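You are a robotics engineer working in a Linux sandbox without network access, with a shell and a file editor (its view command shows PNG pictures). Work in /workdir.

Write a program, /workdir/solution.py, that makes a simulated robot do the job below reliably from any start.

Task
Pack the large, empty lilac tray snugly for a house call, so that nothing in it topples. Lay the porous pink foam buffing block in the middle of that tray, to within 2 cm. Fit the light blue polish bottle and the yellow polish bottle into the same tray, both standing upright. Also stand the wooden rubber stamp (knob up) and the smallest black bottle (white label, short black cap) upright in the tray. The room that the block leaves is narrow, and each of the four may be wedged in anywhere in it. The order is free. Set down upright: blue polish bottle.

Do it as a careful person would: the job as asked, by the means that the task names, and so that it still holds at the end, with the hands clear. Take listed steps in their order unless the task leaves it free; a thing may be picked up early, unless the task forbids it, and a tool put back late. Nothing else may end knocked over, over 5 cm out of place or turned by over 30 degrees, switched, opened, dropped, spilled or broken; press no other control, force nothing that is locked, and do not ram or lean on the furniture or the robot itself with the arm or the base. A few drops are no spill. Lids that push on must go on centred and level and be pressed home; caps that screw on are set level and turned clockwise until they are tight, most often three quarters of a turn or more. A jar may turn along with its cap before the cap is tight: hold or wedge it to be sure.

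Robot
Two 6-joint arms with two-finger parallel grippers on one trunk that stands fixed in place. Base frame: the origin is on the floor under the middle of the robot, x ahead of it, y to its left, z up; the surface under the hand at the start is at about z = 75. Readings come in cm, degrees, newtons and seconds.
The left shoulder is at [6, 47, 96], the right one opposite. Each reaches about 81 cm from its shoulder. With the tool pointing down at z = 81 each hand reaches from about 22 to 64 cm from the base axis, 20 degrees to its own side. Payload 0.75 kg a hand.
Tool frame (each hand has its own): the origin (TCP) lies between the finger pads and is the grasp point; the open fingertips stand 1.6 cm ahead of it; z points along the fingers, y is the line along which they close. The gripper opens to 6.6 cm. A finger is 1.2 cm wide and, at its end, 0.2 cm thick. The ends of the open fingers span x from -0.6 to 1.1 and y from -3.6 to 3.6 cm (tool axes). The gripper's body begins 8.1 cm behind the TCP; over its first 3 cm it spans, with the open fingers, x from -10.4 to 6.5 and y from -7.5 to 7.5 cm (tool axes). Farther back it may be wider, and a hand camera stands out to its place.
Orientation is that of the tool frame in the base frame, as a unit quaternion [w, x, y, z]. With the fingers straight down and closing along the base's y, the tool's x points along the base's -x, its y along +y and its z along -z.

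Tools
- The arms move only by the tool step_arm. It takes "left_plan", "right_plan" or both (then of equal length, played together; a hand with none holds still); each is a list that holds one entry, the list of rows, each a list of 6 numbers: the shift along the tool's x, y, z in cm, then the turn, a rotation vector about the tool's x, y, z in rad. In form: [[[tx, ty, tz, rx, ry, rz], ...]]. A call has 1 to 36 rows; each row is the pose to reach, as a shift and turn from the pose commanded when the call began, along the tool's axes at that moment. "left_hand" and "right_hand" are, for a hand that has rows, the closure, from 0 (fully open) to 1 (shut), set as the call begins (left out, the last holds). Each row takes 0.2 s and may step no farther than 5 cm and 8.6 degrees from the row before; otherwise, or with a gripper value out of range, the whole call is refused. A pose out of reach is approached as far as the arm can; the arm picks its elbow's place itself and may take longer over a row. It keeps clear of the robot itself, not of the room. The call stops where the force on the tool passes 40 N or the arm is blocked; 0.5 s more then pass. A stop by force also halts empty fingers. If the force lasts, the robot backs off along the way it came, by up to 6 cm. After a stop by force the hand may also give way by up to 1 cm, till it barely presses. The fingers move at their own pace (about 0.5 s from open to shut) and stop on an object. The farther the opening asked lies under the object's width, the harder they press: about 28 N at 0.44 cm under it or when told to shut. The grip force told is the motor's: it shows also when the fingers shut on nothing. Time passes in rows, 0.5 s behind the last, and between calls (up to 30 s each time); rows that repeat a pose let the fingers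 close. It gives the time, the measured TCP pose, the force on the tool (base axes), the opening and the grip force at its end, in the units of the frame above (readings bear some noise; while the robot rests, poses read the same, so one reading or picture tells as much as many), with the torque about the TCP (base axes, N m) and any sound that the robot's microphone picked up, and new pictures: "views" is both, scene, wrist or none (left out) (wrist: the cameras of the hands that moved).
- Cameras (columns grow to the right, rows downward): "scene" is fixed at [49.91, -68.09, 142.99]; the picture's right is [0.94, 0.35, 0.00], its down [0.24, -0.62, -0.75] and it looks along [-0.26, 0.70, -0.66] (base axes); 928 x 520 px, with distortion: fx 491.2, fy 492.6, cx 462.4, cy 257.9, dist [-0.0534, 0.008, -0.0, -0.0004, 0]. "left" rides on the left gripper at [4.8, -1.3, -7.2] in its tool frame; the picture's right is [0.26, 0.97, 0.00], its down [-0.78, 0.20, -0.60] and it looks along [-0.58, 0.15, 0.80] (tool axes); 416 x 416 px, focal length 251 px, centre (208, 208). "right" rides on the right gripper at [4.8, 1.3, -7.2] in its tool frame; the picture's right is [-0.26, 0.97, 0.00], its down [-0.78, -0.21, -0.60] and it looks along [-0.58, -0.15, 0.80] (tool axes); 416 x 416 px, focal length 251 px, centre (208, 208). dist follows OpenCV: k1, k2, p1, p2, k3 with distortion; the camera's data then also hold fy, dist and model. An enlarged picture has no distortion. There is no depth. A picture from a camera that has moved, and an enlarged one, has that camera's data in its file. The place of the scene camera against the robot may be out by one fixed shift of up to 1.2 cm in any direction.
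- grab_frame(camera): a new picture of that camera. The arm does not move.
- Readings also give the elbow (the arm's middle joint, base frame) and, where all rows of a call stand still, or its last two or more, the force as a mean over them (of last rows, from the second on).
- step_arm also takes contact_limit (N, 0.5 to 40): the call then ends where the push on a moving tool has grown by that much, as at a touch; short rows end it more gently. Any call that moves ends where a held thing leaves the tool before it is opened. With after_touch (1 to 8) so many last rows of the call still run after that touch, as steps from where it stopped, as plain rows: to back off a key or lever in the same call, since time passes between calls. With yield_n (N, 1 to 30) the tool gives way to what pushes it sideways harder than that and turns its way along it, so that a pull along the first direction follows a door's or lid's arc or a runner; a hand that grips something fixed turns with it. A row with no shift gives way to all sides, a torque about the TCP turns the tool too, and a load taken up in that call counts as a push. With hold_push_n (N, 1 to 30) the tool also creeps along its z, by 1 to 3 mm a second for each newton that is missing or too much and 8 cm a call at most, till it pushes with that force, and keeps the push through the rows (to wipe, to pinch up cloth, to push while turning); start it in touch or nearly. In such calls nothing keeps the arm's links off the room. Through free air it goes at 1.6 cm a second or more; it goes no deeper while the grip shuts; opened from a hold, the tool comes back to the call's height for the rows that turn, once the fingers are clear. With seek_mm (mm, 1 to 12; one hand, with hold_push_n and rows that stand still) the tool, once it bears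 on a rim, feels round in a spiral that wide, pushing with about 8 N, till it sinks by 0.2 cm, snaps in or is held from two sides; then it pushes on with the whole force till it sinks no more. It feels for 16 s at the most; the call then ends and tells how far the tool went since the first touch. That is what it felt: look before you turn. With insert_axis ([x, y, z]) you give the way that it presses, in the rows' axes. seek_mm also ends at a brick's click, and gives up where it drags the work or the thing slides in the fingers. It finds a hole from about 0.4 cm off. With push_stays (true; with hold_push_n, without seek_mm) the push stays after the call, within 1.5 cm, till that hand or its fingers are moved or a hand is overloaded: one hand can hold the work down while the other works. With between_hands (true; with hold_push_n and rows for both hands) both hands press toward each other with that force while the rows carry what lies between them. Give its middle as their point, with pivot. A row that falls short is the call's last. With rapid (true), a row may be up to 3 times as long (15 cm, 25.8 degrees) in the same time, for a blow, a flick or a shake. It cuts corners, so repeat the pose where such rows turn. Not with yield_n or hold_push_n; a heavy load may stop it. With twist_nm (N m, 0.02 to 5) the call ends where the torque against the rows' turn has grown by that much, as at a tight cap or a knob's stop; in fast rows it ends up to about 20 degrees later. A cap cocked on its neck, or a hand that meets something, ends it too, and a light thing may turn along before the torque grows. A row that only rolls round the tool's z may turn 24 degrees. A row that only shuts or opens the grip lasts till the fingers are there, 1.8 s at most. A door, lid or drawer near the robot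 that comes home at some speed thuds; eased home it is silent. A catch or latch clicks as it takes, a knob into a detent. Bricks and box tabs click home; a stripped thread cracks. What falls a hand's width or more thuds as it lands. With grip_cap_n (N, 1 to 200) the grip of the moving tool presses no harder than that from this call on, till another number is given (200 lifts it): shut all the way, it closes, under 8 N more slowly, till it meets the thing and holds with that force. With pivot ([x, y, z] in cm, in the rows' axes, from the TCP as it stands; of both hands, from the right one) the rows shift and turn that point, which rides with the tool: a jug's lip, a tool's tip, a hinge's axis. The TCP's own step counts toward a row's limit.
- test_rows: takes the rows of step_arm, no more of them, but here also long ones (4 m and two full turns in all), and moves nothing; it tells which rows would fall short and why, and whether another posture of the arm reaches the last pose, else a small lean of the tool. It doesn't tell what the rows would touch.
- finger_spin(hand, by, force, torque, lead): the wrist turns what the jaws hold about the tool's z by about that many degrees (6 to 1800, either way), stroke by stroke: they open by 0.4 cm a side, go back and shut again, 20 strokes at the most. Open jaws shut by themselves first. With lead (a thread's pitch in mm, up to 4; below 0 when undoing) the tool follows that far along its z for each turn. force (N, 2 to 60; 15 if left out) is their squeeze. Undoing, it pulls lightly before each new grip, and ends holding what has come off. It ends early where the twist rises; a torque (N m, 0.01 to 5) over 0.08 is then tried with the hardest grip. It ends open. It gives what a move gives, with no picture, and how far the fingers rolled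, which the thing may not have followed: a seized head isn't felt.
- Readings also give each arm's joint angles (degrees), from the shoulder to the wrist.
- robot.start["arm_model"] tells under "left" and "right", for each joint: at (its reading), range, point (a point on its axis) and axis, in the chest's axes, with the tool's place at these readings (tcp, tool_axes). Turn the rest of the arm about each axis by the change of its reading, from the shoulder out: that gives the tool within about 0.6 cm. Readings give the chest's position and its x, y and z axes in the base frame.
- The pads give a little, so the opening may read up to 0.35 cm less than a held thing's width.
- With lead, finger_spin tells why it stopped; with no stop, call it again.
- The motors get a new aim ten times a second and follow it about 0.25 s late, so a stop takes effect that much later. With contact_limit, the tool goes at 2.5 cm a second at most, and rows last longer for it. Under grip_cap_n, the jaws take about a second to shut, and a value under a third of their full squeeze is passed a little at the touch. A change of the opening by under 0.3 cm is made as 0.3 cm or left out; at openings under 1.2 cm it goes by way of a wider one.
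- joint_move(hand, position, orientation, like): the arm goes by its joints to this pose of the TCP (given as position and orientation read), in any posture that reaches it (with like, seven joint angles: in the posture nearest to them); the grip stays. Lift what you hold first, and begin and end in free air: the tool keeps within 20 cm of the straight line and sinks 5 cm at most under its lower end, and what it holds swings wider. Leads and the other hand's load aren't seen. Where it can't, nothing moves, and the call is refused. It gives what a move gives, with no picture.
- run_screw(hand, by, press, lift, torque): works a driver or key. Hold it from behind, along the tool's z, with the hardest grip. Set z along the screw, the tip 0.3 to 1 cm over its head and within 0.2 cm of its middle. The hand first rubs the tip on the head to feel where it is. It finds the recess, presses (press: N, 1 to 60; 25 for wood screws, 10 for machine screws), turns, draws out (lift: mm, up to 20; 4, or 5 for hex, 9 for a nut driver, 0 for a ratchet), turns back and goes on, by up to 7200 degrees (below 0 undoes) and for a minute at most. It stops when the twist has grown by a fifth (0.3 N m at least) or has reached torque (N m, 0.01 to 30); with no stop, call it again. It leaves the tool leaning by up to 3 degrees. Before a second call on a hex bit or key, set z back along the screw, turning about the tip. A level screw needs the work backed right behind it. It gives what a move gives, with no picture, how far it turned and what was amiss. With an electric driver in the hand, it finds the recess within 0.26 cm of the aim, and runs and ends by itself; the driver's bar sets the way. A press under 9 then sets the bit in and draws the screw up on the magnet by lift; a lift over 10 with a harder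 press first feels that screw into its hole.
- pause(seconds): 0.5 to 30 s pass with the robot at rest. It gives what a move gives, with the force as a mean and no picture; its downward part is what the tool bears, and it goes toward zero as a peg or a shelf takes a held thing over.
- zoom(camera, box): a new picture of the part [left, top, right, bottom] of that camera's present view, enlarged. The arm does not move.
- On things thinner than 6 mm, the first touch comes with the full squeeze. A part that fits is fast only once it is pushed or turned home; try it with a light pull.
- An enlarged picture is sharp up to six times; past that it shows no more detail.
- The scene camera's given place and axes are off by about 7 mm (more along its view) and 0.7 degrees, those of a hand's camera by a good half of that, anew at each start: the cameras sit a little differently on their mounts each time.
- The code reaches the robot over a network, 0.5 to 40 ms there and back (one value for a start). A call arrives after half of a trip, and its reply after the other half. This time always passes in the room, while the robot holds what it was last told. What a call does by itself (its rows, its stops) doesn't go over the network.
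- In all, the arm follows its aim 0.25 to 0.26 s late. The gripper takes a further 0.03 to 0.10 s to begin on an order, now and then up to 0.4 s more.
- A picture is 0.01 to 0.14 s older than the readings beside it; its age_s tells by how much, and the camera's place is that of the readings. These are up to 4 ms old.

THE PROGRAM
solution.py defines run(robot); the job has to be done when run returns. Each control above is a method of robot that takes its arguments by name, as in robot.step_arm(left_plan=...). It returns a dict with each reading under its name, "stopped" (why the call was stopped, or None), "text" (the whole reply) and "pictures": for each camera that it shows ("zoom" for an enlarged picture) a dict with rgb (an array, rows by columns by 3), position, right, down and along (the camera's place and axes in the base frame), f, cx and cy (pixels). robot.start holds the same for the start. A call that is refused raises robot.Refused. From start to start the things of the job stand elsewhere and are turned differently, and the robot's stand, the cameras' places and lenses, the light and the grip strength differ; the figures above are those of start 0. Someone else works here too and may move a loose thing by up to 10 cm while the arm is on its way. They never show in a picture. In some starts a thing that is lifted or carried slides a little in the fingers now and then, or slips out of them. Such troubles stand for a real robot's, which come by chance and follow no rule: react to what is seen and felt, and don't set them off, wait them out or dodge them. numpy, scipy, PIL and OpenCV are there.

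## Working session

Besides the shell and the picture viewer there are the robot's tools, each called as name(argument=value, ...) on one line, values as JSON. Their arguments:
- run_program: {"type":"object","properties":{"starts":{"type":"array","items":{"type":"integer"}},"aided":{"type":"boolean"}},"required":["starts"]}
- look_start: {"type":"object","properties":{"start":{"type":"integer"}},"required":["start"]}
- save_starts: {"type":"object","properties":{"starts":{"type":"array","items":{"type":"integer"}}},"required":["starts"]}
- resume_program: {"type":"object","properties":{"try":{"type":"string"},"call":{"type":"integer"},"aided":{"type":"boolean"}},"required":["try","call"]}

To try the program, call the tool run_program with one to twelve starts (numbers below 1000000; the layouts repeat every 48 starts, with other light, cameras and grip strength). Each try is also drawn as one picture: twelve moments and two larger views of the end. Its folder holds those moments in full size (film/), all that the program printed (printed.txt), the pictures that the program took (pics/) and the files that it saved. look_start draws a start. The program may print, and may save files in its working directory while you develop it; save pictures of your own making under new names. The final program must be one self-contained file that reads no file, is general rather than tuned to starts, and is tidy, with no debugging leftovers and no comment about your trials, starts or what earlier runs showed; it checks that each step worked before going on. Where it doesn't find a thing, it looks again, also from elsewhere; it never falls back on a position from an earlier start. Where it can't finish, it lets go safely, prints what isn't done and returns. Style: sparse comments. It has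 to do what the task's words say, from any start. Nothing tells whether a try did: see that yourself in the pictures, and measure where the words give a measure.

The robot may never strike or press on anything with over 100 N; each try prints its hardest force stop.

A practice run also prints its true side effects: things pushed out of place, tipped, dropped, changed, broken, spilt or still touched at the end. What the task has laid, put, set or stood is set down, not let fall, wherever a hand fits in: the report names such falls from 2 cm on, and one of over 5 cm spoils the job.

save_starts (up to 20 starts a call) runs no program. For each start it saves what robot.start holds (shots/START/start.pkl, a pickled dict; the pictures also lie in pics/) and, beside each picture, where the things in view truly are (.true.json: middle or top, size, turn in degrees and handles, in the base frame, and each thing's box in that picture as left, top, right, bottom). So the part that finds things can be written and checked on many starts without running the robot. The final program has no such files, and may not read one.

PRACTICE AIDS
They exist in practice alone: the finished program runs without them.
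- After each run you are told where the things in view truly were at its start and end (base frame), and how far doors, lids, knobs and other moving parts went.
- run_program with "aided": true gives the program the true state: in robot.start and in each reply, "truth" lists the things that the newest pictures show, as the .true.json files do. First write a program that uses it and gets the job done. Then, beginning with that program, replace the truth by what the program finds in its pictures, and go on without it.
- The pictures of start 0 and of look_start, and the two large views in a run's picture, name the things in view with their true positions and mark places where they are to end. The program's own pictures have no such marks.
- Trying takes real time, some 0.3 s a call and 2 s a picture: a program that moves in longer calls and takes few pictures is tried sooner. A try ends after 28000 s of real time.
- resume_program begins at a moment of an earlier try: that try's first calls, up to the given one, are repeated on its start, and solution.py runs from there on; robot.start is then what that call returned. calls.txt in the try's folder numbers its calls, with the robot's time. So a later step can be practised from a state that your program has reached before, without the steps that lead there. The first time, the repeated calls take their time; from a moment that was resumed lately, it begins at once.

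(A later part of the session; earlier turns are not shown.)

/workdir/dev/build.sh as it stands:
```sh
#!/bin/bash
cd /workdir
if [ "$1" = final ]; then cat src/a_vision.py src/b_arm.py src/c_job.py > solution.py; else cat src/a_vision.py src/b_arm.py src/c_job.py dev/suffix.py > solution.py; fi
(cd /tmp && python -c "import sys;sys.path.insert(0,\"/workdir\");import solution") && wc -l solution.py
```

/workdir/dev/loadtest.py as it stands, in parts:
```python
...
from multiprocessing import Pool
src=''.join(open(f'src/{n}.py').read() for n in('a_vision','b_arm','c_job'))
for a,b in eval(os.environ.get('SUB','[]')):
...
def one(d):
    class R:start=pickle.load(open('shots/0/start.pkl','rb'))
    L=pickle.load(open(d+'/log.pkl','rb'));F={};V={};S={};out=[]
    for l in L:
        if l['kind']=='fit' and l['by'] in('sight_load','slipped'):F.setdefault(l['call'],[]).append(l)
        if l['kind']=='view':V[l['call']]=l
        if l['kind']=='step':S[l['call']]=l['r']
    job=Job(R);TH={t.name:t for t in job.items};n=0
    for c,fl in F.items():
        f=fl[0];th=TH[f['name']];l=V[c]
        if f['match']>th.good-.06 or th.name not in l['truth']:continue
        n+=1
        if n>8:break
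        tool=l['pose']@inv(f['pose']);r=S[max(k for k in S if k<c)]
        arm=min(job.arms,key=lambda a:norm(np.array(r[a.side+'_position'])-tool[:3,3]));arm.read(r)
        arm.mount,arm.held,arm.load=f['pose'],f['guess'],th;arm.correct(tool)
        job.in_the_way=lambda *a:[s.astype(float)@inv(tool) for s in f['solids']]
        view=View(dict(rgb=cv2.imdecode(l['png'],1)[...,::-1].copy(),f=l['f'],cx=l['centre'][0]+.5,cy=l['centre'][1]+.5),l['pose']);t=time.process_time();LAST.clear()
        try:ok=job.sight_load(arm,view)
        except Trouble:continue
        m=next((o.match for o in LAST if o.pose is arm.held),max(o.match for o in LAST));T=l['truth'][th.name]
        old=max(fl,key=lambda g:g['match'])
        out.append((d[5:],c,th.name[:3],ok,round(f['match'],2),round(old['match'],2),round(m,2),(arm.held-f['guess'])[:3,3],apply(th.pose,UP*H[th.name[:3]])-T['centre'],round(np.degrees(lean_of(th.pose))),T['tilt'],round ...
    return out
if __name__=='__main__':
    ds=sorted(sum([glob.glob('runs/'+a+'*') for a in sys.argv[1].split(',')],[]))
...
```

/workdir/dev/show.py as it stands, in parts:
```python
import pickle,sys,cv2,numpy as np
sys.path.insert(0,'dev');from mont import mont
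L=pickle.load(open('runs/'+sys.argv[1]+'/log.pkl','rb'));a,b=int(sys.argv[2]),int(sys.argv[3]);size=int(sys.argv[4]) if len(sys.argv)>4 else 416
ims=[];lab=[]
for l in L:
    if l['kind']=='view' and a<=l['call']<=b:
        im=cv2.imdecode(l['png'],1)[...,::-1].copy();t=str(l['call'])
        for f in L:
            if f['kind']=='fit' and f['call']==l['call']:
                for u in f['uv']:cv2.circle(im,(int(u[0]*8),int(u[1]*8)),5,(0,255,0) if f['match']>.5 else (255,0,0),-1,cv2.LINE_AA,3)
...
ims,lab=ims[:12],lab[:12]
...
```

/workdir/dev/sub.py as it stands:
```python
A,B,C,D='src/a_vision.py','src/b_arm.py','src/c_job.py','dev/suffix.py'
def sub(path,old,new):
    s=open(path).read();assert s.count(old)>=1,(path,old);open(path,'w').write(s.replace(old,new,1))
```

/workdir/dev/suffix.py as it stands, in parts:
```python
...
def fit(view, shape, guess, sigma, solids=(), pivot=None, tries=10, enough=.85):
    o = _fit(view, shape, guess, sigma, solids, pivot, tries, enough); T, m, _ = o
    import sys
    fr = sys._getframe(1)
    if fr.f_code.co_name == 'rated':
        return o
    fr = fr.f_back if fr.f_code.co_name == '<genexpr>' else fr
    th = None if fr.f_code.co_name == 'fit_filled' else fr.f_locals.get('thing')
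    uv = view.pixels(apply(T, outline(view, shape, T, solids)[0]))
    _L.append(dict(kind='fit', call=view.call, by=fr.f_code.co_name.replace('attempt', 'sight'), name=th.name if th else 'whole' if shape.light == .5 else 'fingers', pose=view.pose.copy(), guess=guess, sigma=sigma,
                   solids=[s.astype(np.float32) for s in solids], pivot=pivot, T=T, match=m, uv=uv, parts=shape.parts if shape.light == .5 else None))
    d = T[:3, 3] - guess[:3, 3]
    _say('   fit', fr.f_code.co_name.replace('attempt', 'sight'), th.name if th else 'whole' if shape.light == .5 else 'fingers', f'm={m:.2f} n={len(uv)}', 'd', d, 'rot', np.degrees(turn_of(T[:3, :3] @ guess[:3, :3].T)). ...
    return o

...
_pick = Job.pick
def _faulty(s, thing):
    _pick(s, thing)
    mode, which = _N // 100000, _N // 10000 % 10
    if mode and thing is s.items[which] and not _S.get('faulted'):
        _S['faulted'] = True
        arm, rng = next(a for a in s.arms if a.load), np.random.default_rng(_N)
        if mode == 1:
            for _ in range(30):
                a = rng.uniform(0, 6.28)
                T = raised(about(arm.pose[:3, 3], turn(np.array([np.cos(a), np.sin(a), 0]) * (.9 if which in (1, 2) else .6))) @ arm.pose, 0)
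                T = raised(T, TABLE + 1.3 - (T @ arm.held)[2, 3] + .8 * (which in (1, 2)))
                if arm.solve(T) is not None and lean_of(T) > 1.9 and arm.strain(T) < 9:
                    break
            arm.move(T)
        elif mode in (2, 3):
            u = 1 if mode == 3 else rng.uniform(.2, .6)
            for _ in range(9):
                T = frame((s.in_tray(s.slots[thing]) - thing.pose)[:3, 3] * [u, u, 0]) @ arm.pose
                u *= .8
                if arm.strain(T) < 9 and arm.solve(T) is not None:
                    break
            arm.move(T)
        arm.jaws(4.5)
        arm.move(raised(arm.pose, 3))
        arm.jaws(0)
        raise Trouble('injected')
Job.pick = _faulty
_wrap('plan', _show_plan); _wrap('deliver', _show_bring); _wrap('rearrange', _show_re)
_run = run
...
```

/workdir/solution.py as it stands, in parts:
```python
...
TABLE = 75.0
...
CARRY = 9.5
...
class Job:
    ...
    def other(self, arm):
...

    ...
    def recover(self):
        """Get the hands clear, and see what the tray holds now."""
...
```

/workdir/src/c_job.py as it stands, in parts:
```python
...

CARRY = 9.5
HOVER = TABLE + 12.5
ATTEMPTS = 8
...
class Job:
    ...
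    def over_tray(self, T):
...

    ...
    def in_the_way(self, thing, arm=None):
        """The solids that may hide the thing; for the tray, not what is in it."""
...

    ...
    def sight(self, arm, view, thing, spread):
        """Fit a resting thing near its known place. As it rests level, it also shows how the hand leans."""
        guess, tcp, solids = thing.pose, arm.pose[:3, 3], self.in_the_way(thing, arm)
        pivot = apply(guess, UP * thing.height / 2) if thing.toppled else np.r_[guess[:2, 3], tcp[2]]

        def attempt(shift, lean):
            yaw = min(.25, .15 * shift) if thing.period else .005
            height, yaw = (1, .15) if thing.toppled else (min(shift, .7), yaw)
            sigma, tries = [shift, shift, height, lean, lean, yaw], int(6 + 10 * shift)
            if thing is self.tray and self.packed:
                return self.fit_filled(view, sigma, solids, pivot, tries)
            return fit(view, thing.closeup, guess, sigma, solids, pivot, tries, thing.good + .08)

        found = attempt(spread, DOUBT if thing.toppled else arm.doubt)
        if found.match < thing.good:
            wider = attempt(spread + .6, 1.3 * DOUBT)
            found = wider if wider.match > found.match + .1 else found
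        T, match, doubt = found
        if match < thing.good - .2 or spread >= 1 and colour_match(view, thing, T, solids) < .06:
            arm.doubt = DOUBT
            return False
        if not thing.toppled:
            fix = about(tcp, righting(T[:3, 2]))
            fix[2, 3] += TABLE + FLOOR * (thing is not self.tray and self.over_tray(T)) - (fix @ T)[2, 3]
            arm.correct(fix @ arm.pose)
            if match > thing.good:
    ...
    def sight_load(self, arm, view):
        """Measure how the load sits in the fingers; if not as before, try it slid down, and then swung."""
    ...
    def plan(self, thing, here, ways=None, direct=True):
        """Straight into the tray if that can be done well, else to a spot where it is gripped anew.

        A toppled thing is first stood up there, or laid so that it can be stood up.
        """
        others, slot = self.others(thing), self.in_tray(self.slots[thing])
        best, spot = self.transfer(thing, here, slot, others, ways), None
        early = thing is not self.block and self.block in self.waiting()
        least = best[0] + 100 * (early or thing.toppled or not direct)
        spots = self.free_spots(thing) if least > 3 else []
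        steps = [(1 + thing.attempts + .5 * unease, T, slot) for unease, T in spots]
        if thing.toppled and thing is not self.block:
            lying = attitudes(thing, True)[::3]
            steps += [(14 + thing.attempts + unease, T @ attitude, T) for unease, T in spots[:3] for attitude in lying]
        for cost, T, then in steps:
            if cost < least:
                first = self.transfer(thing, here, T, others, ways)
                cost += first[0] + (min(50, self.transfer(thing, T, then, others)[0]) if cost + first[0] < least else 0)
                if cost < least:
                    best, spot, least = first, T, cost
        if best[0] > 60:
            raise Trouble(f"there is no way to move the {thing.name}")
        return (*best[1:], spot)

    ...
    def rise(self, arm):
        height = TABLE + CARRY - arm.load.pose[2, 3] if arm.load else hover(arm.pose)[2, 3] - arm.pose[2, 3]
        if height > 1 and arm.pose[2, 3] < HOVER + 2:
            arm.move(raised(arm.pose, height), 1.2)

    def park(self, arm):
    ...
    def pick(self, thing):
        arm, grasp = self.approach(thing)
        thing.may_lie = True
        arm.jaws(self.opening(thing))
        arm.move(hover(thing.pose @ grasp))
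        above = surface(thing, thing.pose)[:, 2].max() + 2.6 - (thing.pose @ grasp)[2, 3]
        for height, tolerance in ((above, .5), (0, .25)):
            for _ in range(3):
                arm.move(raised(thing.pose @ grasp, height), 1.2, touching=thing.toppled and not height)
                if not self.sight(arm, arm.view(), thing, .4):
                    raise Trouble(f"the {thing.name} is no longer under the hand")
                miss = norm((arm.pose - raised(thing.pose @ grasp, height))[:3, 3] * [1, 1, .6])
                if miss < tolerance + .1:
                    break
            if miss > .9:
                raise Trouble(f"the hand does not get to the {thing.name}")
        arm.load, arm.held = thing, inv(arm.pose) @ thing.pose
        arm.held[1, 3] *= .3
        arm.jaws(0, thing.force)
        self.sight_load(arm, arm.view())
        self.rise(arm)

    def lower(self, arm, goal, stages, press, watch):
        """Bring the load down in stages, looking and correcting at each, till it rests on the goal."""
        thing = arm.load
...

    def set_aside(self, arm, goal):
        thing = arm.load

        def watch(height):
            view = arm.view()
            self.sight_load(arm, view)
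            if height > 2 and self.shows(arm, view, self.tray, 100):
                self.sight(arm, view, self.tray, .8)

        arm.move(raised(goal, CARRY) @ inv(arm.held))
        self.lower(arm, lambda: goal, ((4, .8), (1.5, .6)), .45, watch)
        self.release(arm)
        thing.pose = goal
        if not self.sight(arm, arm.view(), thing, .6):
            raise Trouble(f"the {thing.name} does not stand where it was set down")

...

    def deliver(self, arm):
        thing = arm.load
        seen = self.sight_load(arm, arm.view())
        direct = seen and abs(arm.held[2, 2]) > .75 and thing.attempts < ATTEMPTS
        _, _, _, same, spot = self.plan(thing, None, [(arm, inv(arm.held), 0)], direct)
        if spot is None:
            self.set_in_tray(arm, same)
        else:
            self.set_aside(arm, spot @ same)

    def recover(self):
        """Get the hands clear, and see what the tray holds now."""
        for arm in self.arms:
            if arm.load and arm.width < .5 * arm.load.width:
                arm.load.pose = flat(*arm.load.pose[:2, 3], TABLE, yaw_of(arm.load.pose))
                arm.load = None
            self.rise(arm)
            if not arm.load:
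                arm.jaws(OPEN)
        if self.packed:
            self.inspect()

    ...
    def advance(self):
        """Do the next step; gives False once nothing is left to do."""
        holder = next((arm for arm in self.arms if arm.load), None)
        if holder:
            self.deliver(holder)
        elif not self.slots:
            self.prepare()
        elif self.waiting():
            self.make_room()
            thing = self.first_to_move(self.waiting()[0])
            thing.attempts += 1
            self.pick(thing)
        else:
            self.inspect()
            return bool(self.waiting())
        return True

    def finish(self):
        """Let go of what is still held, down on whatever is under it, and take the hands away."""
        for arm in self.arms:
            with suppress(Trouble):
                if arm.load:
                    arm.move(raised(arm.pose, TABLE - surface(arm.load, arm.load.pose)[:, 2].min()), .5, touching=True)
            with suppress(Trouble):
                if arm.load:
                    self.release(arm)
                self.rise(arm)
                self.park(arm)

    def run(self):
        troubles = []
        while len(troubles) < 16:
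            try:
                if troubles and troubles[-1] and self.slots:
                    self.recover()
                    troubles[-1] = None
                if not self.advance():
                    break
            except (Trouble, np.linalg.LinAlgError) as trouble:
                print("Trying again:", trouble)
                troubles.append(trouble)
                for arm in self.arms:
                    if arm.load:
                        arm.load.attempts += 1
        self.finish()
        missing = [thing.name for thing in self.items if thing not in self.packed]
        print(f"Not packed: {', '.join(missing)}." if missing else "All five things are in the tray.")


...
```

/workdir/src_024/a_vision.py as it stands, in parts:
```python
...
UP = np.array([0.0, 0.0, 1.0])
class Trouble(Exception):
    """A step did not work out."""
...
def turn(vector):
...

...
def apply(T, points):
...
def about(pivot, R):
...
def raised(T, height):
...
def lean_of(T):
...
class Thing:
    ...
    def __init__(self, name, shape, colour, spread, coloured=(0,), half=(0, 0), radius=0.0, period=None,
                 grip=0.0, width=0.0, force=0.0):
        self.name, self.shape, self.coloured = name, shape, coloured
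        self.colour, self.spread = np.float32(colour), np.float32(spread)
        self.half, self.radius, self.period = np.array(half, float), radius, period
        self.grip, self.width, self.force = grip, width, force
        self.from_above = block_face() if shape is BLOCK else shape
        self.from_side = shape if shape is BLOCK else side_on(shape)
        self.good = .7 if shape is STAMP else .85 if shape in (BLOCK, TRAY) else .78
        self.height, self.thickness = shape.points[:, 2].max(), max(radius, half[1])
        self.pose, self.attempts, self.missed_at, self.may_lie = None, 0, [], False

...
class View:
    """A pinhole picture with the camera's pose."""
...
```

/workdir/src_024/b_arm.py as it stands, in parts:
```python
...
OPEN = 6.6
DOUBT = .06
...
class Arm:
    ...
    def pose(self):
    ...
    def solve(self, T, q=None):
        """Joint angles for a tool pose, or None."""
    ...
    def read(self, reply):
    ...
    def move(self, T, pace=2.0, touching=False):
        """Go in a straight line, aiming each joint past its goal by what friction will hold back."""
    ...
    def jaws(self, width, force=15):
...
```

View /tmp/a.png

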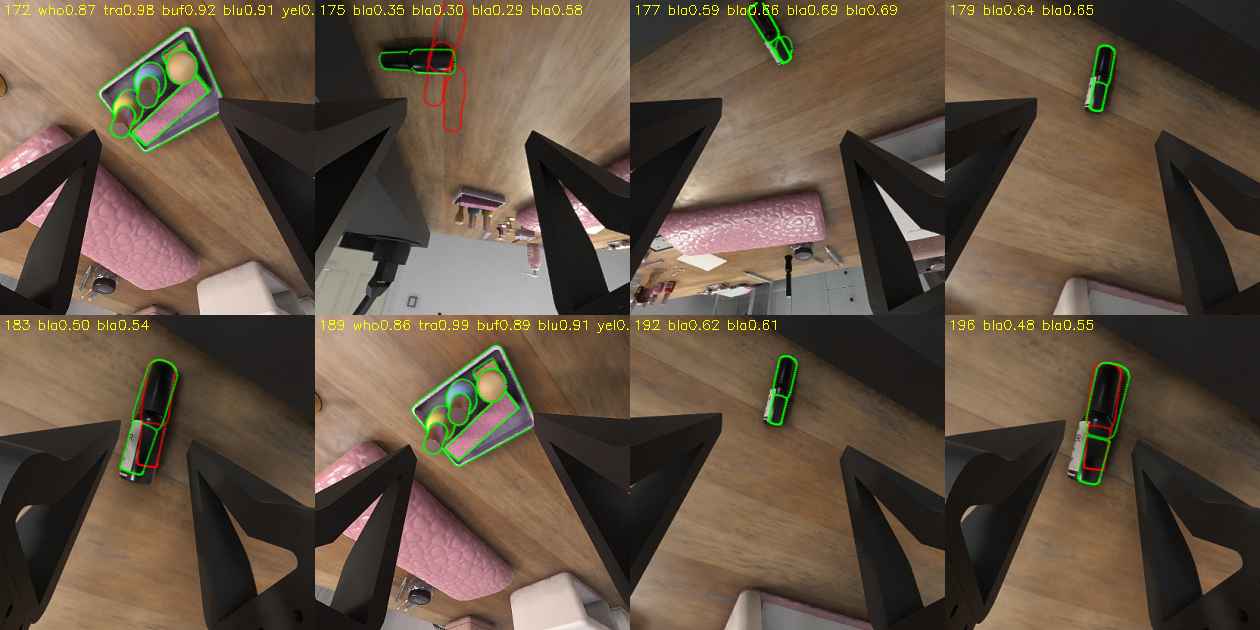

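```bash
cd /workdir; export OMP_NUM_THREADS=1; grep -E "TROUBLE|PLAN|DONE" runs/024_start440021/trace.txt | cut -c1-215 | tail -26 | head -20
```

```text
[ 30    76s] PLAN buffing block right at [34.72 -7.93 84.36] tilt 2 reach/roll None spot None there [55.43 -1.65]
[ 49    97s] DONE skew [array([-2.3,  3.3,  0. ]), array([-1.3, -2.7, -0.2])] shift [ 0.37 -0.63] real 218s
[ 49    97s] PLAN blue bottle left at [35.48 17.28 75.  ] tilt 0 reach/roll [42.32  0.02] spot None there [49.03  0.07]
[ 62   117s] PLAN blue bottle left at [35.21 17.71 84.68] tilt 1 reach/roll None spot None there [48.73  0.08]
[ 81   137s] DONE skew [array([-2.2,  3.5,  0. ]), array([-1.3, -2.7, -0.2])] shift [ 0.19 -0.63] real 270s
[ 81   137s] PLAN yellow bottle right at [ 34.41 -18.39  75.  ] tilt 32 reach/roll [31.58  0.65] spot None there [51.04  0.79]
[ 94   160s] PLAN yellow bottle right at [ 35.59 -17.97  84.83] tilt 32 reach/roll None spot [31.  -6.5 75. ] there [39.85  0.73]
[108   180s] DONE skew [array([-2.2,  3.5,  0. ]), array([-1.6, -3. , -0.2])] shift [ 0.19 -0.74] real 323s
[108   180s] PLAN yellow bottle left at [31.28 -6.48 75.  ] tilt 22 reach/roll [51.98  0.09] spot None there [45.96  0.7 ]
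[121   203s] PLAN yellow bottle left at [30.56 -6.69 84.28] tilt 22 reach/roll None spot None there [46.14  0.71]
[142   229s] DONE skew [array([-0.8,  2.7,  0. ]), array([-1.6, -3. , -0.2])] shift [-0.09 -0.74] real 398s
[142   229s] PLAN stamp right at [ 38.33 -25.78  75.  ] tilt 22 reach/roll [32.91 -0.7 ] spot None there [53.68 -0.87]
[155   251s] PLAN stamp right at [ 38.39 -25.99  84.71] tilt 22 reach/roll None spot None there [53.58 -0.92]
[180   280s] DONE skew [array([-0.8,  2.7,  0. ]), array([-1.3, -3.2, -0.2])] shift [-0.09 -0.42] real 475s
[180   280s] PLAN black bottle left at [27.69 25.93 75.  ] tilt 0 reach/roll [30.81 -0.03] spot None there [49.62  0.19]
[195   308s] TROUBLE injected {'buf': ([30.6, 3.2, 76.6], 0), 'bla': ([28.5, 21.5, 75.9], 91), 'sta': ([28.7, 7.7, 78.7], 0), 'blu': ([31.6, 6.3, 77.8], 0), 'yel': ([34.7, 4.6, 77.8], 0), 'tra': ([30.8, 4.1, 75.9], 
[199   314s] PLAN black bottle left at [27.74 26.28 75.  ] tilt 0 reach/roll [30.6  -0.04] spot None there [49.48  0.24]
[201   318s] PLAN black bottle left at [26.25 17.79 75.95] tilt 63 reach/roll [32.91  1.53] spot [34. -8. 75.] there [51.47  1.11]
[207   342s] TROUBLE the black bottle is no longer under the hand {'buf': ([30.6, 3.2, 76.6], 0), 'bla': ([28.5, 21.5, 75.9], 91), 'sta': ([28.7, 7.7, 78.7], 0), 'blu': ([31.6, 6.3, 77.8], 0), 'yel': ([34.7, 4.6, 77
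[212   354s] PLAN black bottle left at [25.62 18.29 75.29] tilt 56 reach/roll [29.17  1.63] spot [34. -8. 75.] there [51.82  1.09]
```

```bash
cd /workdir; export OMP_NUM_THREADS=1; awk -F'[][ ]+' '$2>=199 && $2<=240' runs/024_start440021/trace.txt | grep -v -E "sight_packed|whole|sight tray"| cut -c1-170 | head -50; python dev/show.py 024_start440021 200 225 315
```

```text
[199   314s]    room 0.38
[199   314s] PLAN black bottle left at [27.74 26.28 75.  ] tilt 0 reach/roll [30.6  -0.04] spot None there [49.48  0.24]
[200   318s]   move l [26.15 27.94 87.5 ] miss [ 0.23 -0.05  0.45] w 6.56
[201   318s]    fit sight black bottle m=0.33 n=53 d [ 0.63 -2.8   0.87] rot [-1.2  1.2 -0. ]
[201   318s]    fit sight black bottle m=0.41 n=53 d [ 0.48 -3.02  0.71] rot [-4.4  3.8 -0. ]
[201   318s]    detect black bottle  0.23 [26.57 24.88 75.39]
[201   318s]    detect black bottle lying 0.71 [26.43 17.6  75.8 ]
[201   318s]    fit sight black bottle m=0.67 n=69 d [-0.18  0.19  0.16] rot [ 0.6 -0.3 -5.3]
[201   318s]    fit sight black bottle m=0.68 n=69 d [ 0.13 -0.03 -0.11] rot [-0.1  0.1  0.6]
[201   318s] PLAN black bottle left at [26.25 17.79 75.95] tilt 63 reach/roll [32.91  1.53] spot [34. -8. 75.] there [51.47  1.11]
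[202   335s]   move l [31.1  25.26 87.5 ] miss [-0.04 -0.16 -0.36] w 6.56
[203   335s]    fit sight black bottle m=0.61 n=126 d [-0.64  0.5  -0.66] rot [-1.6  0.6 11.1]
[203   335s]    fit sight black bottle m=0.57 n=126 d [-1.14  0.71 -0.62] rot [-2.   1.1  6. ]
[205   339s]   move l [27.82 23.78 87.5 ] miss [0.01 0.08 0.41] w 3.84
[206   342s]   move l [27.82 23.78 78.88] miss [-0.12 -0.08 -0.08] w 3.84
[207   342s]    fit sight black bottle m=0.54 n=215 d [-0.25 -0.48  0.2 ] rot [ 1.6 -1.  -4.1]
[207   342s]    fit sight black bottle m=0.54 n=212 d [-0.43 -0.39  0.38] rot [-1.3  0.1 -5.8]
[207   342s] TROUBLE the black bottle is no longer under the hand {'buf': ([30.6, 3.2, 76.6], 0), 'bla': ([28.5, 21.5, 75.9], 91), 'sta': ([28.7, 7.7, 78.7], 0), 'blu': (
[208   345s]   move l [27.7 23.7 87.5] miss [ 0.02 -0.06  0.09] w 3.84
[211   354s]   move l [30.14  5.54 90.5 ] miss [ 0.21  0.18 -0.35] w 6.6
[212   354s]    room 0.38
[212   354s] PLAN black bottle left at [25.62 18.29 75.29] tilt 56 reach/roll [29.17  1.63] spot [34. -8. 75.] there [51.82  1.09]
[213   363s]   move l [29.79 28.65 87.5 ] miss [ 0.14 -0.21  0.28] w 6.6
[214   363s]    fit sight black bottle m=0.59 n=115 d [-0.89 -0.02 -0.17] rot [ 0.4 -0.2 -6.3]
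[214   363s]    fit sight black bottle m=0.62 n=110 d [-1.37 -0.57 -1.44] rot [ 0.7 -0.6 -8.3]
[216   368s]   move l [27.53 23.48 87.5 ] miss [-0.06  0.19 -0.2 ] w 3.84
[217   371s]   move l [27.53 23.48 78.71] miss [ 0.05 -0.09  0.03] w 3.84
[218   371s]    fit sight black bottle m=0.56 n=201 d [ 0.29 -0.28  0.27] rot [ 0.1 -0.3  0.7]
[218   371s]    fit sight black bottle m=0.57 n=197 d [ 0.32 -0.29  0.24] rot [ 0.1 -0.7  1. ]
[218   371s] TROUBLE the black bottle is no longer under the hand {'buf': ([30.6, 3.2, 76.6], 0), 'bla': ([28.5, 21.5, 75.9], 91), 'sta': ([28.7, 7.7, 78.7], 0), 'blu': (
[219   374s]   move l [27.58 23.38 87.5 ] miss [0.03 0.02 0.09] w 3.84
[222   382s]   move l [30.15  5.54 90.5 ] miss [ 0.06  0.06 -0.3 ] w 6.6
[223   382s]    room 0.38
[223   382s] PLAN black bottle left at [24.73 18.27 75.13] tilt 56 reach/roll [30.3   1.54] spot [34. -8. 75.] there [51.82  1.09]
[224   392s]   move l [30.01 28.09 87.5 ] miss [ 0.14 -0.06  0.28] w 6.6
[225   392s]    fit sight black bottle m=0.61 n=113 d [-0.59 -0.25 -1.15] rot [ 0.7 -0.3  2.2]
[225   392s]    fit sight black bottle m=0.58 n=113 d [0.06 0.08 0.  ] rot [-0.8  0.8  0.1]
[227   397s]   move l [26.73 23.32 87.5 ] miss [-0.   -0.01  0.05] w 3.8
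[228   400s]   move l [26.73 23.32 77.57] miss [ 0.14 -0.15  0.03] w 3.8
[229   400s]    fit sight black bottle m=0.44 n=186 d [ 1.11  0.02 -0.92] rot [ 0.4 -0.   1.5]
[229   400s]    fit sight black bottle m=0.56 n=225 d [ 1.07 -0.19  1.31] rot [ 6.  -3.6 -1.3]
[229   400s] TROUBLE the black bottle is no longer under the hand {'buf': ([30.6, 3.2, 76.6], 0), 'bla': ([28.5, 21.5, 75.9], 91), 'sta': ([28.7, 7.7, 78.7], 0), 'blu': (
[230   404s]   move l [26.86 23.17 87.5 ] miss [-0.06  0.09 -0.11] w 3.8
[233   412s]   move l [30.17  5.54 90.5 ] miss [ 0.21  0.22 -0.29] w 6.6
[234   412s]    room 0.38
[234   412s] TROUBLE there is no way to move the black bottle {'buf': ([30.6, 3.2, 76.6], 0), 'bla': ([28.3, 21.6, 75.9], 91), 'sta': ([28.7, 7.7, 78.7], 0), 'blu': ([31.
[237   428s]   move l [30.17  5.54 90.5 ] miss [ 0.08  0.06 -0.25] w 6.6
[238   428s]    room 0.37
[238   428s] TROUBLE there is no way to move the black bottle {'buf': ([30.6, 3.2, 76.6], 0), 'bla': ([28.3, 21.6, 75.9], 91), 'sta': ([28.7, 7.7, 78.7], 0), 'blu': ([31.
```

View /tmp/a.png

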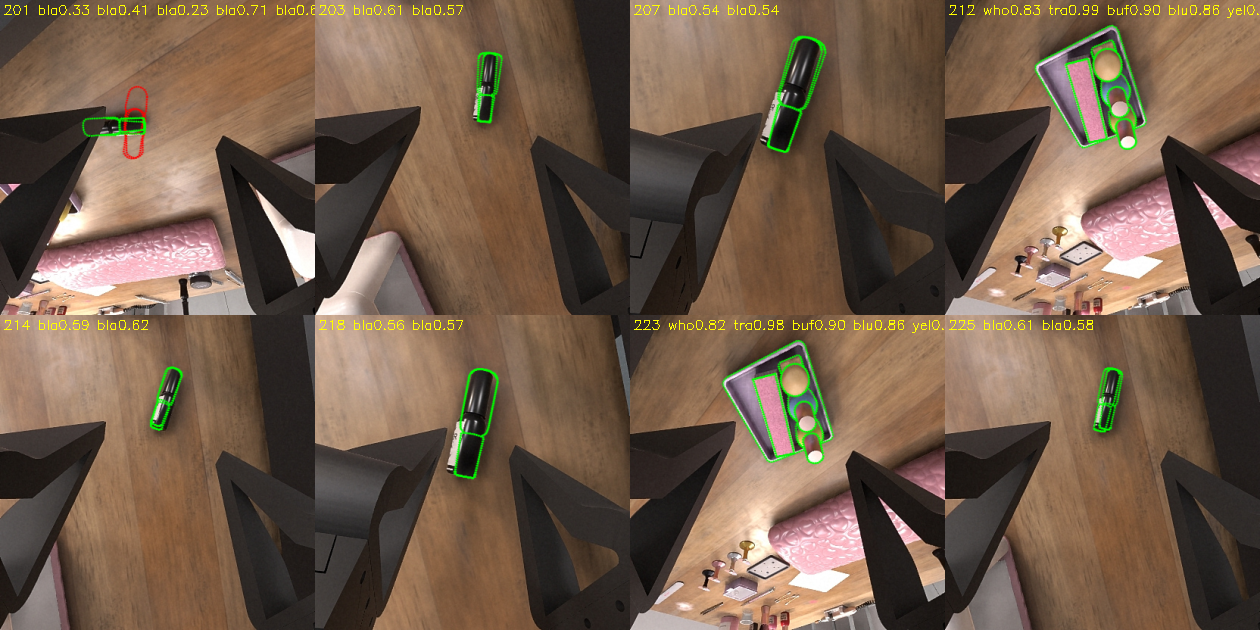

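```bash
cd /workdir; export OMP_NUM_THREADS=1; cat > /tmp/e.py <<'E'
exec(open('dev/sub.py').read())
sub(C,'''        def attempt(shift, lean):
''','''        def attempt(guess, shift, lean):
''')
sub(C,'''        found = attempt(spread, DOUBT if thing.toppled else arm.doubt)
        if found.match < thing.good:
            wider = attempt(spread + .6, 1.3 * DOUBT)
            found = wider if wider.match > found.match + .1 else found
''','''        found = attempt(known, spread, DOUBT if thing.toppled else arm.doubt)
        if found.match < thing.good:
            wider = attempt(known, spread + .6, 1.3 * DOUBT)
            found = wider if wider.match > found.match + .1 else found
        if thing.toppled and spread >= 1 and thing is not self.block:
            end_for_end = attempt(about(pivot, turn(UP * np.pi)) @ known, spread, DOUBT)
            found = end_for_end if end_for_end.match > found.match + .03 else found
''')
sub(C,'''        guess, tcp, solids = thing.pose, arm.pose[:3, 3], self.in_the_way(thing, arm)
        pivot = apply(guess, UP * thing.height / 2) if thing.toppled else np.r_[guess[:2, 3], tcp[2]]
''','''        known, tcp, solids = thing.pose, arm.pose[:3, 3], self.in_the_way(thing, arm)
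        pivot = apply(known, UP * thing.height / 2) if thing.toppled else np.r_[known[:2, 3], tcp[2]]
''')
E
python /tmp/e.py; cat > dev/fliptest.py <<'E'
import pickle,sys,glob,os,cv2,time,numpy as np
from multiprocessing import Pool
src=''.join(open(f'src/{n}.py').read() for n in('a_vision','b_arm','c_job'))
for a,b in eval(os.environ.get('SUB','[]')):
    assert a in src,a;src=src.replace(a,b)
exec(src);cv2.setNumThreads(1)
np.set_printoptions(precision=2,suppress=True,linewidth=220)
H={'buf':1.25,'blu':2.4,'yel':2.4,'sta':3.3,'bla':2.45}
_f=fit;LAST=[]
def fit(*a,**k):
    o=_f(*a,**k);LAST.append(o);return o
def one(d):
    class R:start=pickle.load(open('shots/0/start.pkl','rb'))
    L=pickle.load(open(d+'/log.pkl','rb'));F={};V={};S={};out=[]
    for l in L:
        if l['kind']=='fit' and l['by']=='sight' and lean_of(l['guess'])>1 and l['sigma'][0]>=1:F.setdefault(l['call'],l)
        if l['kind']=='view':V[l['call']]=l
        if l['kind']=='step':S[l['call']]=l['r']
    job=Job(R);TH={t.name:t for t in job.items}
    for c,f in list(F.items())[:6]:
      for flip in (0,1):
        th=TH[f['name']];l=V[c];T=l['truth'].get(th.name)
        if not T or T['tilt']<60:continue
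        r=S[max(k for k in S if k<c)]
        arm=min(job.arms,key=lambda a:norm(np.array(r[a.side+'_position'])-f['pose'][:3,3]));arm.read(r)
        job.in_the_way=lambda *a:[s.astype(float) for s in f['solids']]
        th.pose=about(apply(f['guess'],UP*th.height/2),turn(UP*np.pi*flip))@f['guess']
        view=View(dict(rgb=cv2.imdecode(l['png'],1)[...,::-1].copy(),f=l['f'],cx=l['centre'][0]+.5,cy=l['centre'][1]+.5),f['pose']);LAST.clear()
        ok=job.sight(arm,view,th,1.3)
        out.append((d[5:],c,th.name[:3],flip,ok,np.array([o.match for o in LAST]),apply(th.pose,UP*H[th.name[:3]])-T['centre'],round(np.degrees(np.arctan2(th.pose[1,2],th.pose[0,2])))))
    return out
if __name__=='__main__':
    ds=sorted(sum([glob.glob('runs/'+a+'*') for a in sys.argv[1].split(',')],[]))
    for r in sum(Pool(2).map(one,ds,1),[]):print(*r)
E
python dev/fliptest.py 019,02[0-4] | cut -c1-130
```

```text
019_start140030 233 bla 0 True [0.81 0.59] [ 1.74  0.48 -0.19] 98
019_start140030 233 bla 1 True [0.59 0.59 0.81] [ 1.74  0.48 -0.19] 98
019_start140030 235 bla 0 True [0.86 0.68] [ 1.7   0.71 -0.21] 98
019_start140030 235 bla 1 True [0.68 0.68 0.86] [ 1.7   0.71 -0.21] 98
019_start140030 243 bla 0 True [0.78 0.77 0.44] [ 0.86  0.7  -0.32] 99
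019_start140030 243 bla 1 True [0.44 0.63 0.78] [ 0.86  0.7  -0.32] 99
019_start230023 140 sta 0 True [0.79 0.67] [-0.49  0.26  0.38] -50
019_start230023 140 sta 1 True [0.67 0.67 0.79] [-0.49  0.26  0.38] -50
019_start230023 143 sta 0 True [0.86 0.5 ] [0.4  0.74 0.16] -52
019_start230023 143 sta 1 True [0.5  0.48 0.86] [0.4  0.74 0.16] -52
019_start230023 145 sta 0 True [0.87 0.49] [0.02 0.54 0.41] -51
019_start230023 145 sta 1 True [0.49 0.51 0.87] [0.02 0.54 0.41] -51
019_start330009 132 sta 0 True [0.78 0.55] [-0.64  0.83  0.7 ] -114
019_start330009 132 sta 1 True [0.55 0.55 0.78] [-0.64  0.83  0.7 ] -114
019_start330009 135 sta 0 True [0.73 0.6 ] [-0.34  0.23  0.46] -113
019_start330009 135 sta 1 True [0.6  0.62 0.73] [-0.34  0.23  0.46] -113
019_start330009 137 sta 0 True [0.71 0.58] [ 0.25  0.77 -0.43] -114
019_start330009 137 sta 1 True [0.58 0.61 0.71] [ 0.25  0.77 -0.43] -114
019_start330009 141 sta 0 True [0.76 0.5 ] [-0.15  0.14  0.32] -114
019_start330009 141 sta 1 True [0.5  0.5  0.76] [-0.15  0.14  0.32] -114
023_start11916 230 bla 0 True [0.86 0.65] [-0.94  0.59 -0.67] 151
023_start11916 230 bla 1 True [0.65 0.66 0.86] [-0.94  0.59 -0.67] 151
024_start11916 177 bla 0 True [0.7  0.7  0.73] [-1.51  0.5   0.14] 5
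024_start11916 177 bla 1 True [0.73 0.74 0.7 ] [0.41 0.41 0.21] -175
024_start11916 179 bla 0 True [0.64 0.64 0.84] [-0.07  0.52 -0.03] -175
024_start11916 179 bla 1 True [0.84 0.64] [-0.07  0.52 -0.03] -175
024_start11916 183 bla 0 True [0.53 0.53 0.73] [-0.06  0.36  0.13] -175
024_start11916 183 bla 1 True [0.73 0.74 0.53] [-0.06  0.36  0.13] -175
024_start11916 192 bla 0 True [0.61 0.62 0.86] [-0.65  0.47 -0.96] -175
024_start11916 192 bla 1 True [0.86 0.61] [-0.65  0.47 -0.96] -175
024_start11916 196 bla 0 True [0.53 0.56 0.76] [-0.06  0.35  0.32] -175
024_start11916 196 bla 1 True [0.76 0.77 0.53] [-0.06  0.35  0.32] -175
024_start11916 205 bla 0 True [0.64 0.64 0.85] [-0.1   0.55 -0.17] -175
024_start11916 205 bla 1 True [0.85 0.64] [-0.1   0.55 -0.17] -175
024_start130009 159 sta 0 True [0.84 0.54] [-0.1  -0.16  0.07] -24
024_start130009 159 sta 1 True [0.54 0.53 0.84] [-0.1  -0.16  0.07] -24
024_start130009 162 sta 0 True [0.89 0.5 ] [0.04 0.29 0.28] -24
024_start130009 162 sta 1 True [0.5  0.55 0.89] [0.04 0.29 0.28] -24
024_start130035 266 sta 0 False [0.62 0.61 0.56] [12.03 28.64 76.38] -97
024_start130035 266 sta 1 False [0.56 0.62 0.62] [12.03 28.64 76.38] 83
024_start130035 278 sta 0 False [0.38 0.44 0.33] [12.03 28.64 76.38] -97
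024_start130035 278 sta 1 False [0.33 0.41 0.38] [12.03 28.64 76.38] 83
024_start130035 333 sta 0 False [0.57 0.64 0.7 ] [10.02 18.33 76.26] -96
024_start130035 333 sta 1 False [0.7  0.67 0.57] [10.02 18.33 76.26] 84
024_start140028 208 bla 0 True [0.74 0.85 0.7 ] [-0.3  -0.25 -0.19] 52
024_start140028 208 bla 1 True [0.7  0.71 0.74] [-0.1  -0.35 -0.91] 53
024_start140028 211 bla 0 True [0.9  0.68] [-0.77  0.5  -0.02] 52
024_start140028 211 bla 1 True [0.68 0.69 0.9 ] [-0.77  0.5  -0.02] 52
024_start140028 217 bla 0 True [0.77 0.77 0.46] [-0.68  0.29  0.16] 52
024_start140028 217 bla 1 True [0.46 0.64 0.77] [-0.68  0.29  0.16] 52
024_start430039 144 sta 0 True [0.81 0.5 ] [ 0.02 -0.34 -0.14] -14
024_start430039 144 sta 1 True [0.5  0.51 0.81] [ 0.02 -0.34 -0.14] -14
024_start430039 147 sta 0 True [0.83 0.53] [ 0.27  0.16 -0.32] -13
024_start430039 147 sta 1 True [0.53 0.53 0.83] [ 0.27  0.16 -0.32] -13
024_start430039 153 sta 0 True [0.68 0.68 0.39] [ 0.06  0.37 -0.25] -13
024_start430039 153 sta 1 True [0.39 0.36 0.68] [ 0.06  0.37 -0.25] -13
024_start440021 201 bla 0 True [0.68 0.68 0.85] [ 0.54 -0.49 -1.19] -118
024_start440021 201 bla 1 True [0.85 0.68] [ 0.54 -0.49 -1.19] -118
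024_start440021 203 bla 0 True [0.6  0.57 0.9 ] [-1.15  0.73 -0.54] -118
024_start440021 203 bla 1 True [0.9 0.6] [-1.15  0.73 -0.54] -118
024_start440021 207 bla 0 True [0.55 0.55 0.9 ] [-1.07  0.09 -0.27] -119
024_start440021 207 bla 1 True [0.9  0.55] [-1.07  0.09 -0.27] -119
024_start440021 214 bla 0 True [0.59 0.59 0.92] [-1.87  0.72 -0.49] -118
024_start440021 214 bla 1 True [0.92 0.59] [-1.87  0.72 -0.49] -118
024_start440021 218 bla 0 True [0.57 0.57 0.9 ] [-1.25  0.21 -0.42] -119
024_start440021 218 bla 1 True [0.9  0.57] [-1.25  0.21 -0.42] -119
024_start440021 225 bla 0 True [0.59 0.59 0.93] [-1.81  0.8  -0.51] -118
024_start440021 225 bla 1 True [0.93 0.59] [-1.81  0.8  -0.51] -118
```

```bash
cd /workdir; export OMP_NUM_THREADS=1; cat > /tmp/e.py <<'E'
exec(open('dev/sub.py').read())
sub(C,'CARRY = 9.5','CARRY = 10.2')
sub(C,'''        if height > 1 and arm.pose[2, 3] < HOVER + 2:
            arm.move(raised(arm.pose, height), 1.2)
''','''        if height > 1 and (arm.load or arm.pose[2, 3] < HOVER + 2):
            for T in (raised(arm.pose, height * share) for share in (1, .7, .4)):
                if arm.solve(T) is not None:
                    arm.move(T, 1.2)
                    break
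''')
sub(C,'''        A toppled thing is first stood up there, or laid so that it can be stood up.
''','''        A toppled thing is first stood up there, or laid so that it can be stood up. One that is badly held
        goes back to where it stood.
''')
sub(C,'''        if thing.toppled and thing is not self.block:
            lying =''','''        if not direct and thing.stood is not None:
            steps.insert(0, (0, thing.stood, None))
        if thing.toppled and thing is not self.block:
            lying =''')
sub(C,'''        arm.load, arm.held = thing, inv(arm.pose) @ thing.pose
''','''        thing.stood = None if thing.toppled or self.over_tray(thing.pose) else thing.pose
        arm.load, arm.held = thing, inv(arm.pose) @ thing.pose
''')
sub(C,'''    def set_aside(self, arm, goal):
        thing = arm.load
''','''    def set_aside(self, arm, goal):
        thing = arm.load
        thing.stood = None
''')
sub(C,'''    def deliver(self, arm):
        thing = arm.load
        seen = self.sight_load(arm, arm.view())
        direct = seen and abs(arm.held[2, 2]) > .75 and thing.attempts < ATTEMPTS
        _, _, _, same, spot = self.plan(thing, None, [(arm, inv(arm.held), 0)], direct)
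''','''    def deliver(self, arm, direct=True):
        thing = arm.load
        seen = self.sight_load(arm, arm.view())
        firm = seen and abs(arm.held[2, 2]) > .75 and inv(arm.held)[2, 3] < thing.grip + 1.2
        self.rise(arm)
        _, _, _, same, spot = self.plan(thing, None, [(arm, inv(arm.held), 0)], direct and firm)
''')
sub(C,'''        """Get the hands clear, and see what the tray holds now."""''','''        """Get the hands clear and empty, and see what the tray holds now."""''')
sub(C,'''            if not arm.load:
                arm.jaws(OPEN)
        if self.packed:''','''            if arm.load:
                self.deliver(arm, direct=False)
            arm.jaws(OPEN)
        if self.packed:''')
sub(C,'''        holder = next((arm for arm in self.arms if arm.load), None)
        if holder:
            self.deliver(holder)
        elif not self.slots:''','''        if not self.slots:''')
sub(C,'''            self.pick(thing)
        else:''','''            self.deliver(self.pick(thing))
        else:''')
sub(C,'''        self.sight_load(arm, arm.view())
        self.rise(arm)

    def lower''','''        self.sight_load(arm, arm.view())
        self.rise(arm)
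        return arm

    def lower''')
sub(C,'''        while len(troubles) < 16:''','''        while len(troubles) < 16 and self.tray.attempts < ATTEMPTS:''')
sub(C,'''                troubles.append(trouble)
                for arm in self.arms:
                    if arm.load:
                        arm.load.attempts += 1
''','''                troubles.append(trouble)
''')
sub(A,"self.pose, self.attempts, self.missed_at, self.may_lie = None, 0, [], False","self.pose = self.stood = None\n        self.attempts, self.missed_at, self.may_lie = 0, [], False")
sub(D,'''    _pick(s, thing)
''','''    held_by = _pick(s, thing)
''')
sub(D,'''        raise Trouble('injected')
''','''        raise Trouble('injected')
    return held_by
''')
sub(D,"fr.f_code.co_name.replace('attempt', 'sight'), name=","fr.f_code.co_name.replace('attempt', 'sight').replace('slipped', 'sight_load'), name=")
sub(D,"th = None if fr.f_code.co_name == 'fit_filled' else fr.f_locals.get('thing')","th = None if fr.f_code.co_name == 'fit_filled' else fr.f_locals.get('thing')\n    while th is None and fr.f_code.co_name == 'slipped' and (_f2 := locals().get('_f2', fr).f_back):\n        th = _f2.f_locals.get('thing')")
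E
python /tmp/e.py; sed -n '/def recover/,$p' src/c_job.py; grep -n "lookout\|\.load" src/c_job.py
```

```text
    def recover(self):
        """Get the hands clear and empty, and see what the tray holds now."""
        for arm in self.arms:
            if arm.load and arm.width < .5 * arm.load.width:
                arm.load.pose = flat(*arm.load.pose[:2, 3], TABLE, yaw_of(arm.load.pose))
                arm.load = None
            self.rise(arm)
            if arm.load:
                self.deliver(arm, direct=False)
            arm.jaws(OPEN)
        if self.packed:
            self.inspect()

    def prepare(self):
        """Find everything. What the scene camera leaves in doubt gets a closer look."""
        for arm in self.arms:
            arm.calibrate()
        self.tray.pose = hint = self.search(self.overview, self.tray)[0]
        self.look_at_tray()
        if hint is not None and norm((self.tray.pose - hint)[:3, 3]) < 4:
            self.overview.pose = frame((self.tray.pose - hint)[:3, 3]) @ self.overview.pose
        doubtful = {}
        for thing in self.items:
            hint, score = self.search(self.overview, thing)
            if score > SURE:
                thing.pose = hint
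            else:
                doubtful[thing] = hint
        for thing, hint in doubtful.items():
            thing.pose = hint
            with suppress(Trouble):
                self.find(thing)
        self.survey()
        self.choose_layout()

    def waiting(self):
        return [thing for thing in self.items if thing not in self.packed and thing.attempts < ATTEMPTS]

    def advance(self):
        """Do the next step; gives False once nothing is left to do."""
        if not self.slots:
            self.prepare()
        elif self.waiting():
            self.make_room()
            thing = self.first_to_move(self.waiting()[0])
            thing.attempts += 1
            self.deliver(self.pick(thing))
        else:
            self.inspect()
            return bool(self.waiting())
        return True

    def finish(self):
        """Let go of what is still held, down on whatever is under it, and take the hands away."""
        for arm in self.arms:
            with suppress(Trouble):
                if arm.load:
                    arm.move(raised(arm.pose, TABLE - surface(arm.load, arm.load.pose)[:, 2].min()), .5, touching=True)
            with suppress(Trouble):
                if arm.load:
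                    self.release(arm)
                self.rise(arm)
                self.park(arm)

    def run(self):
        troubles = []
        while len(troubles) < 16 and self.tray.attempts < ATTEMPTS:
            try:
                if troubles and troubles[-1] and self.slots:
                    self.recover()
                    troubles[-1] = None
                if not self.advance():
                    break
            except (Trouble, np.linalg.LinAlgError) as trouble:
                print("Trying again:", trouble)
                troubles.append(trouble)
        self.finish()
        missing = [thing.name for thing in self.items if thing not in self.packed]
        print(f"Not packed: {', '.join(missing)}." if missing else "All five things are in the tray.")


def run(robot):
    Job(robot).run()
150:            if thing is not self.tray or arm and other is arm.load or not self.over_tray(T):
226:    def lookout(self, point, distance, swing=0.0):
234:                    options.append((arm.strain(T) + 3 * tilt ** 2 + 99 * bool(self.other(arm).load), arm, T))
239:        arm.move(raised(T, max(0, TABLE + CARRY + arm.held[2, 3] - T[2, 3])) if arm.load else T, 3)
248:                solids = jaws.solids(P, .3) + arm.load.shape.solids(P @ arm.held, .3) + DECK.planes
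268:                arm, view = self.lookout(point, 21, swing)
278:        thing, tool = arm.load, arm.pose
320:                arm, view = self.lookout(self.tray.pose[:3, 3], 15.5, swing)
500:        height = TABLE + CARRY - arm.load.pose[2, 3] if arm.load else hover(arm.pose)[2, 3] - arm.pose[2, 3]
501:        if height > 1 and (arm.load or arm.pose[2, 3] < HOVER + 2):
508:        if not arm.load and norm(arm.pose[:3, 3] - arm.rest[:3, 3]) > 4:
556:        arm.load, arm.held = thing, inv(arm.pose) @ thing.pose
565:        thing = arm.load
584:        arm.load, thing = None, arm.load
592:        thing = arm.load
609:        thing, first = arm.load, self.tray.pose
641:        thing = arm.load
654:            if arm.load and arm.width < .5 * arm.load.width:
655:                arm.load.pose = flat(*arm.load.pose[:2, 3], TABLE, yaw_of(arm.load.pose))
656:                arm.load = None
658:            if arm.load:
707:                if arm.load:
708:                    arm.move(raised(arm.pose, TABLE - surface(arm.load, arm.load.pose)[:, 2].min()), .5, touching=True)
710:                if arm.load:
```

```bash
cd /workdir; export OMP_NUM_THREADS=1; cat > /tmp/e.py <<'E'
exec(open('dev/sub.py').read())
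sub(C,''' + 3 * tilt ** 2 + 99 * bool(self.other(arm).load), arm, T))''',''' + 3 * tilt ** 2, arm, T))''')
sub(C,'''        arm.move(raised(T, max(0, TABLE + CARRY + arm.held[2, 3] - T[2, 3])) if arm.load else T, 3)
''','''        arm.move(T, 3)
''')
sub(C,'''        troubles = []
        while len(troubles) < 16 and self.tray.attempts < ATTEMPTS:
            try:
                if troubles and troubles[-1] and self.slots:
                    self.recover()
                    troubles[-1] = None
''','''        troubles, upset = 0, False
        while troubles < 16 and self.tray.attempts < ATTEMPTS:
            try:
                if upset:
                    self.recover()
                upset = False
''')
sub(C,'''                troubles.append(trouble)
''','''                troubles, upset = troubles + 1, bool(self.slots)
''')
E
python /tmp/e.py; dev/build.sh; python -c "import ast;ast.parse(open('solution.py').read())"; grep -n "_f2" solution.py | cut -c1-200; rm -rf src_025; cp -r src src_025; python - <<'E'
import sys
def a():
    thing=type('T',(),{'name':'x'})
    def slipped(): return f()
    return max(slipped() for _ in range(2))
def f():
    fr=sys._getframe(1);th=fr.f_locals.get('thing')
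    while th is None and fr.f_code.co_name == 'slipped' and (_f2 := locals().get('_f2', fr).f_back):
        th = _f2.f_locals.get('thing')
    return th.name
print(a())
E
```

```text
1567 solution.py
1449:    while th is None and fr.f_code.co_name == 'slipped' and (_f2 := locals().get('_f2', fr).f_back):
1450:        th = _f2.f_locals.get('thing')
x
```

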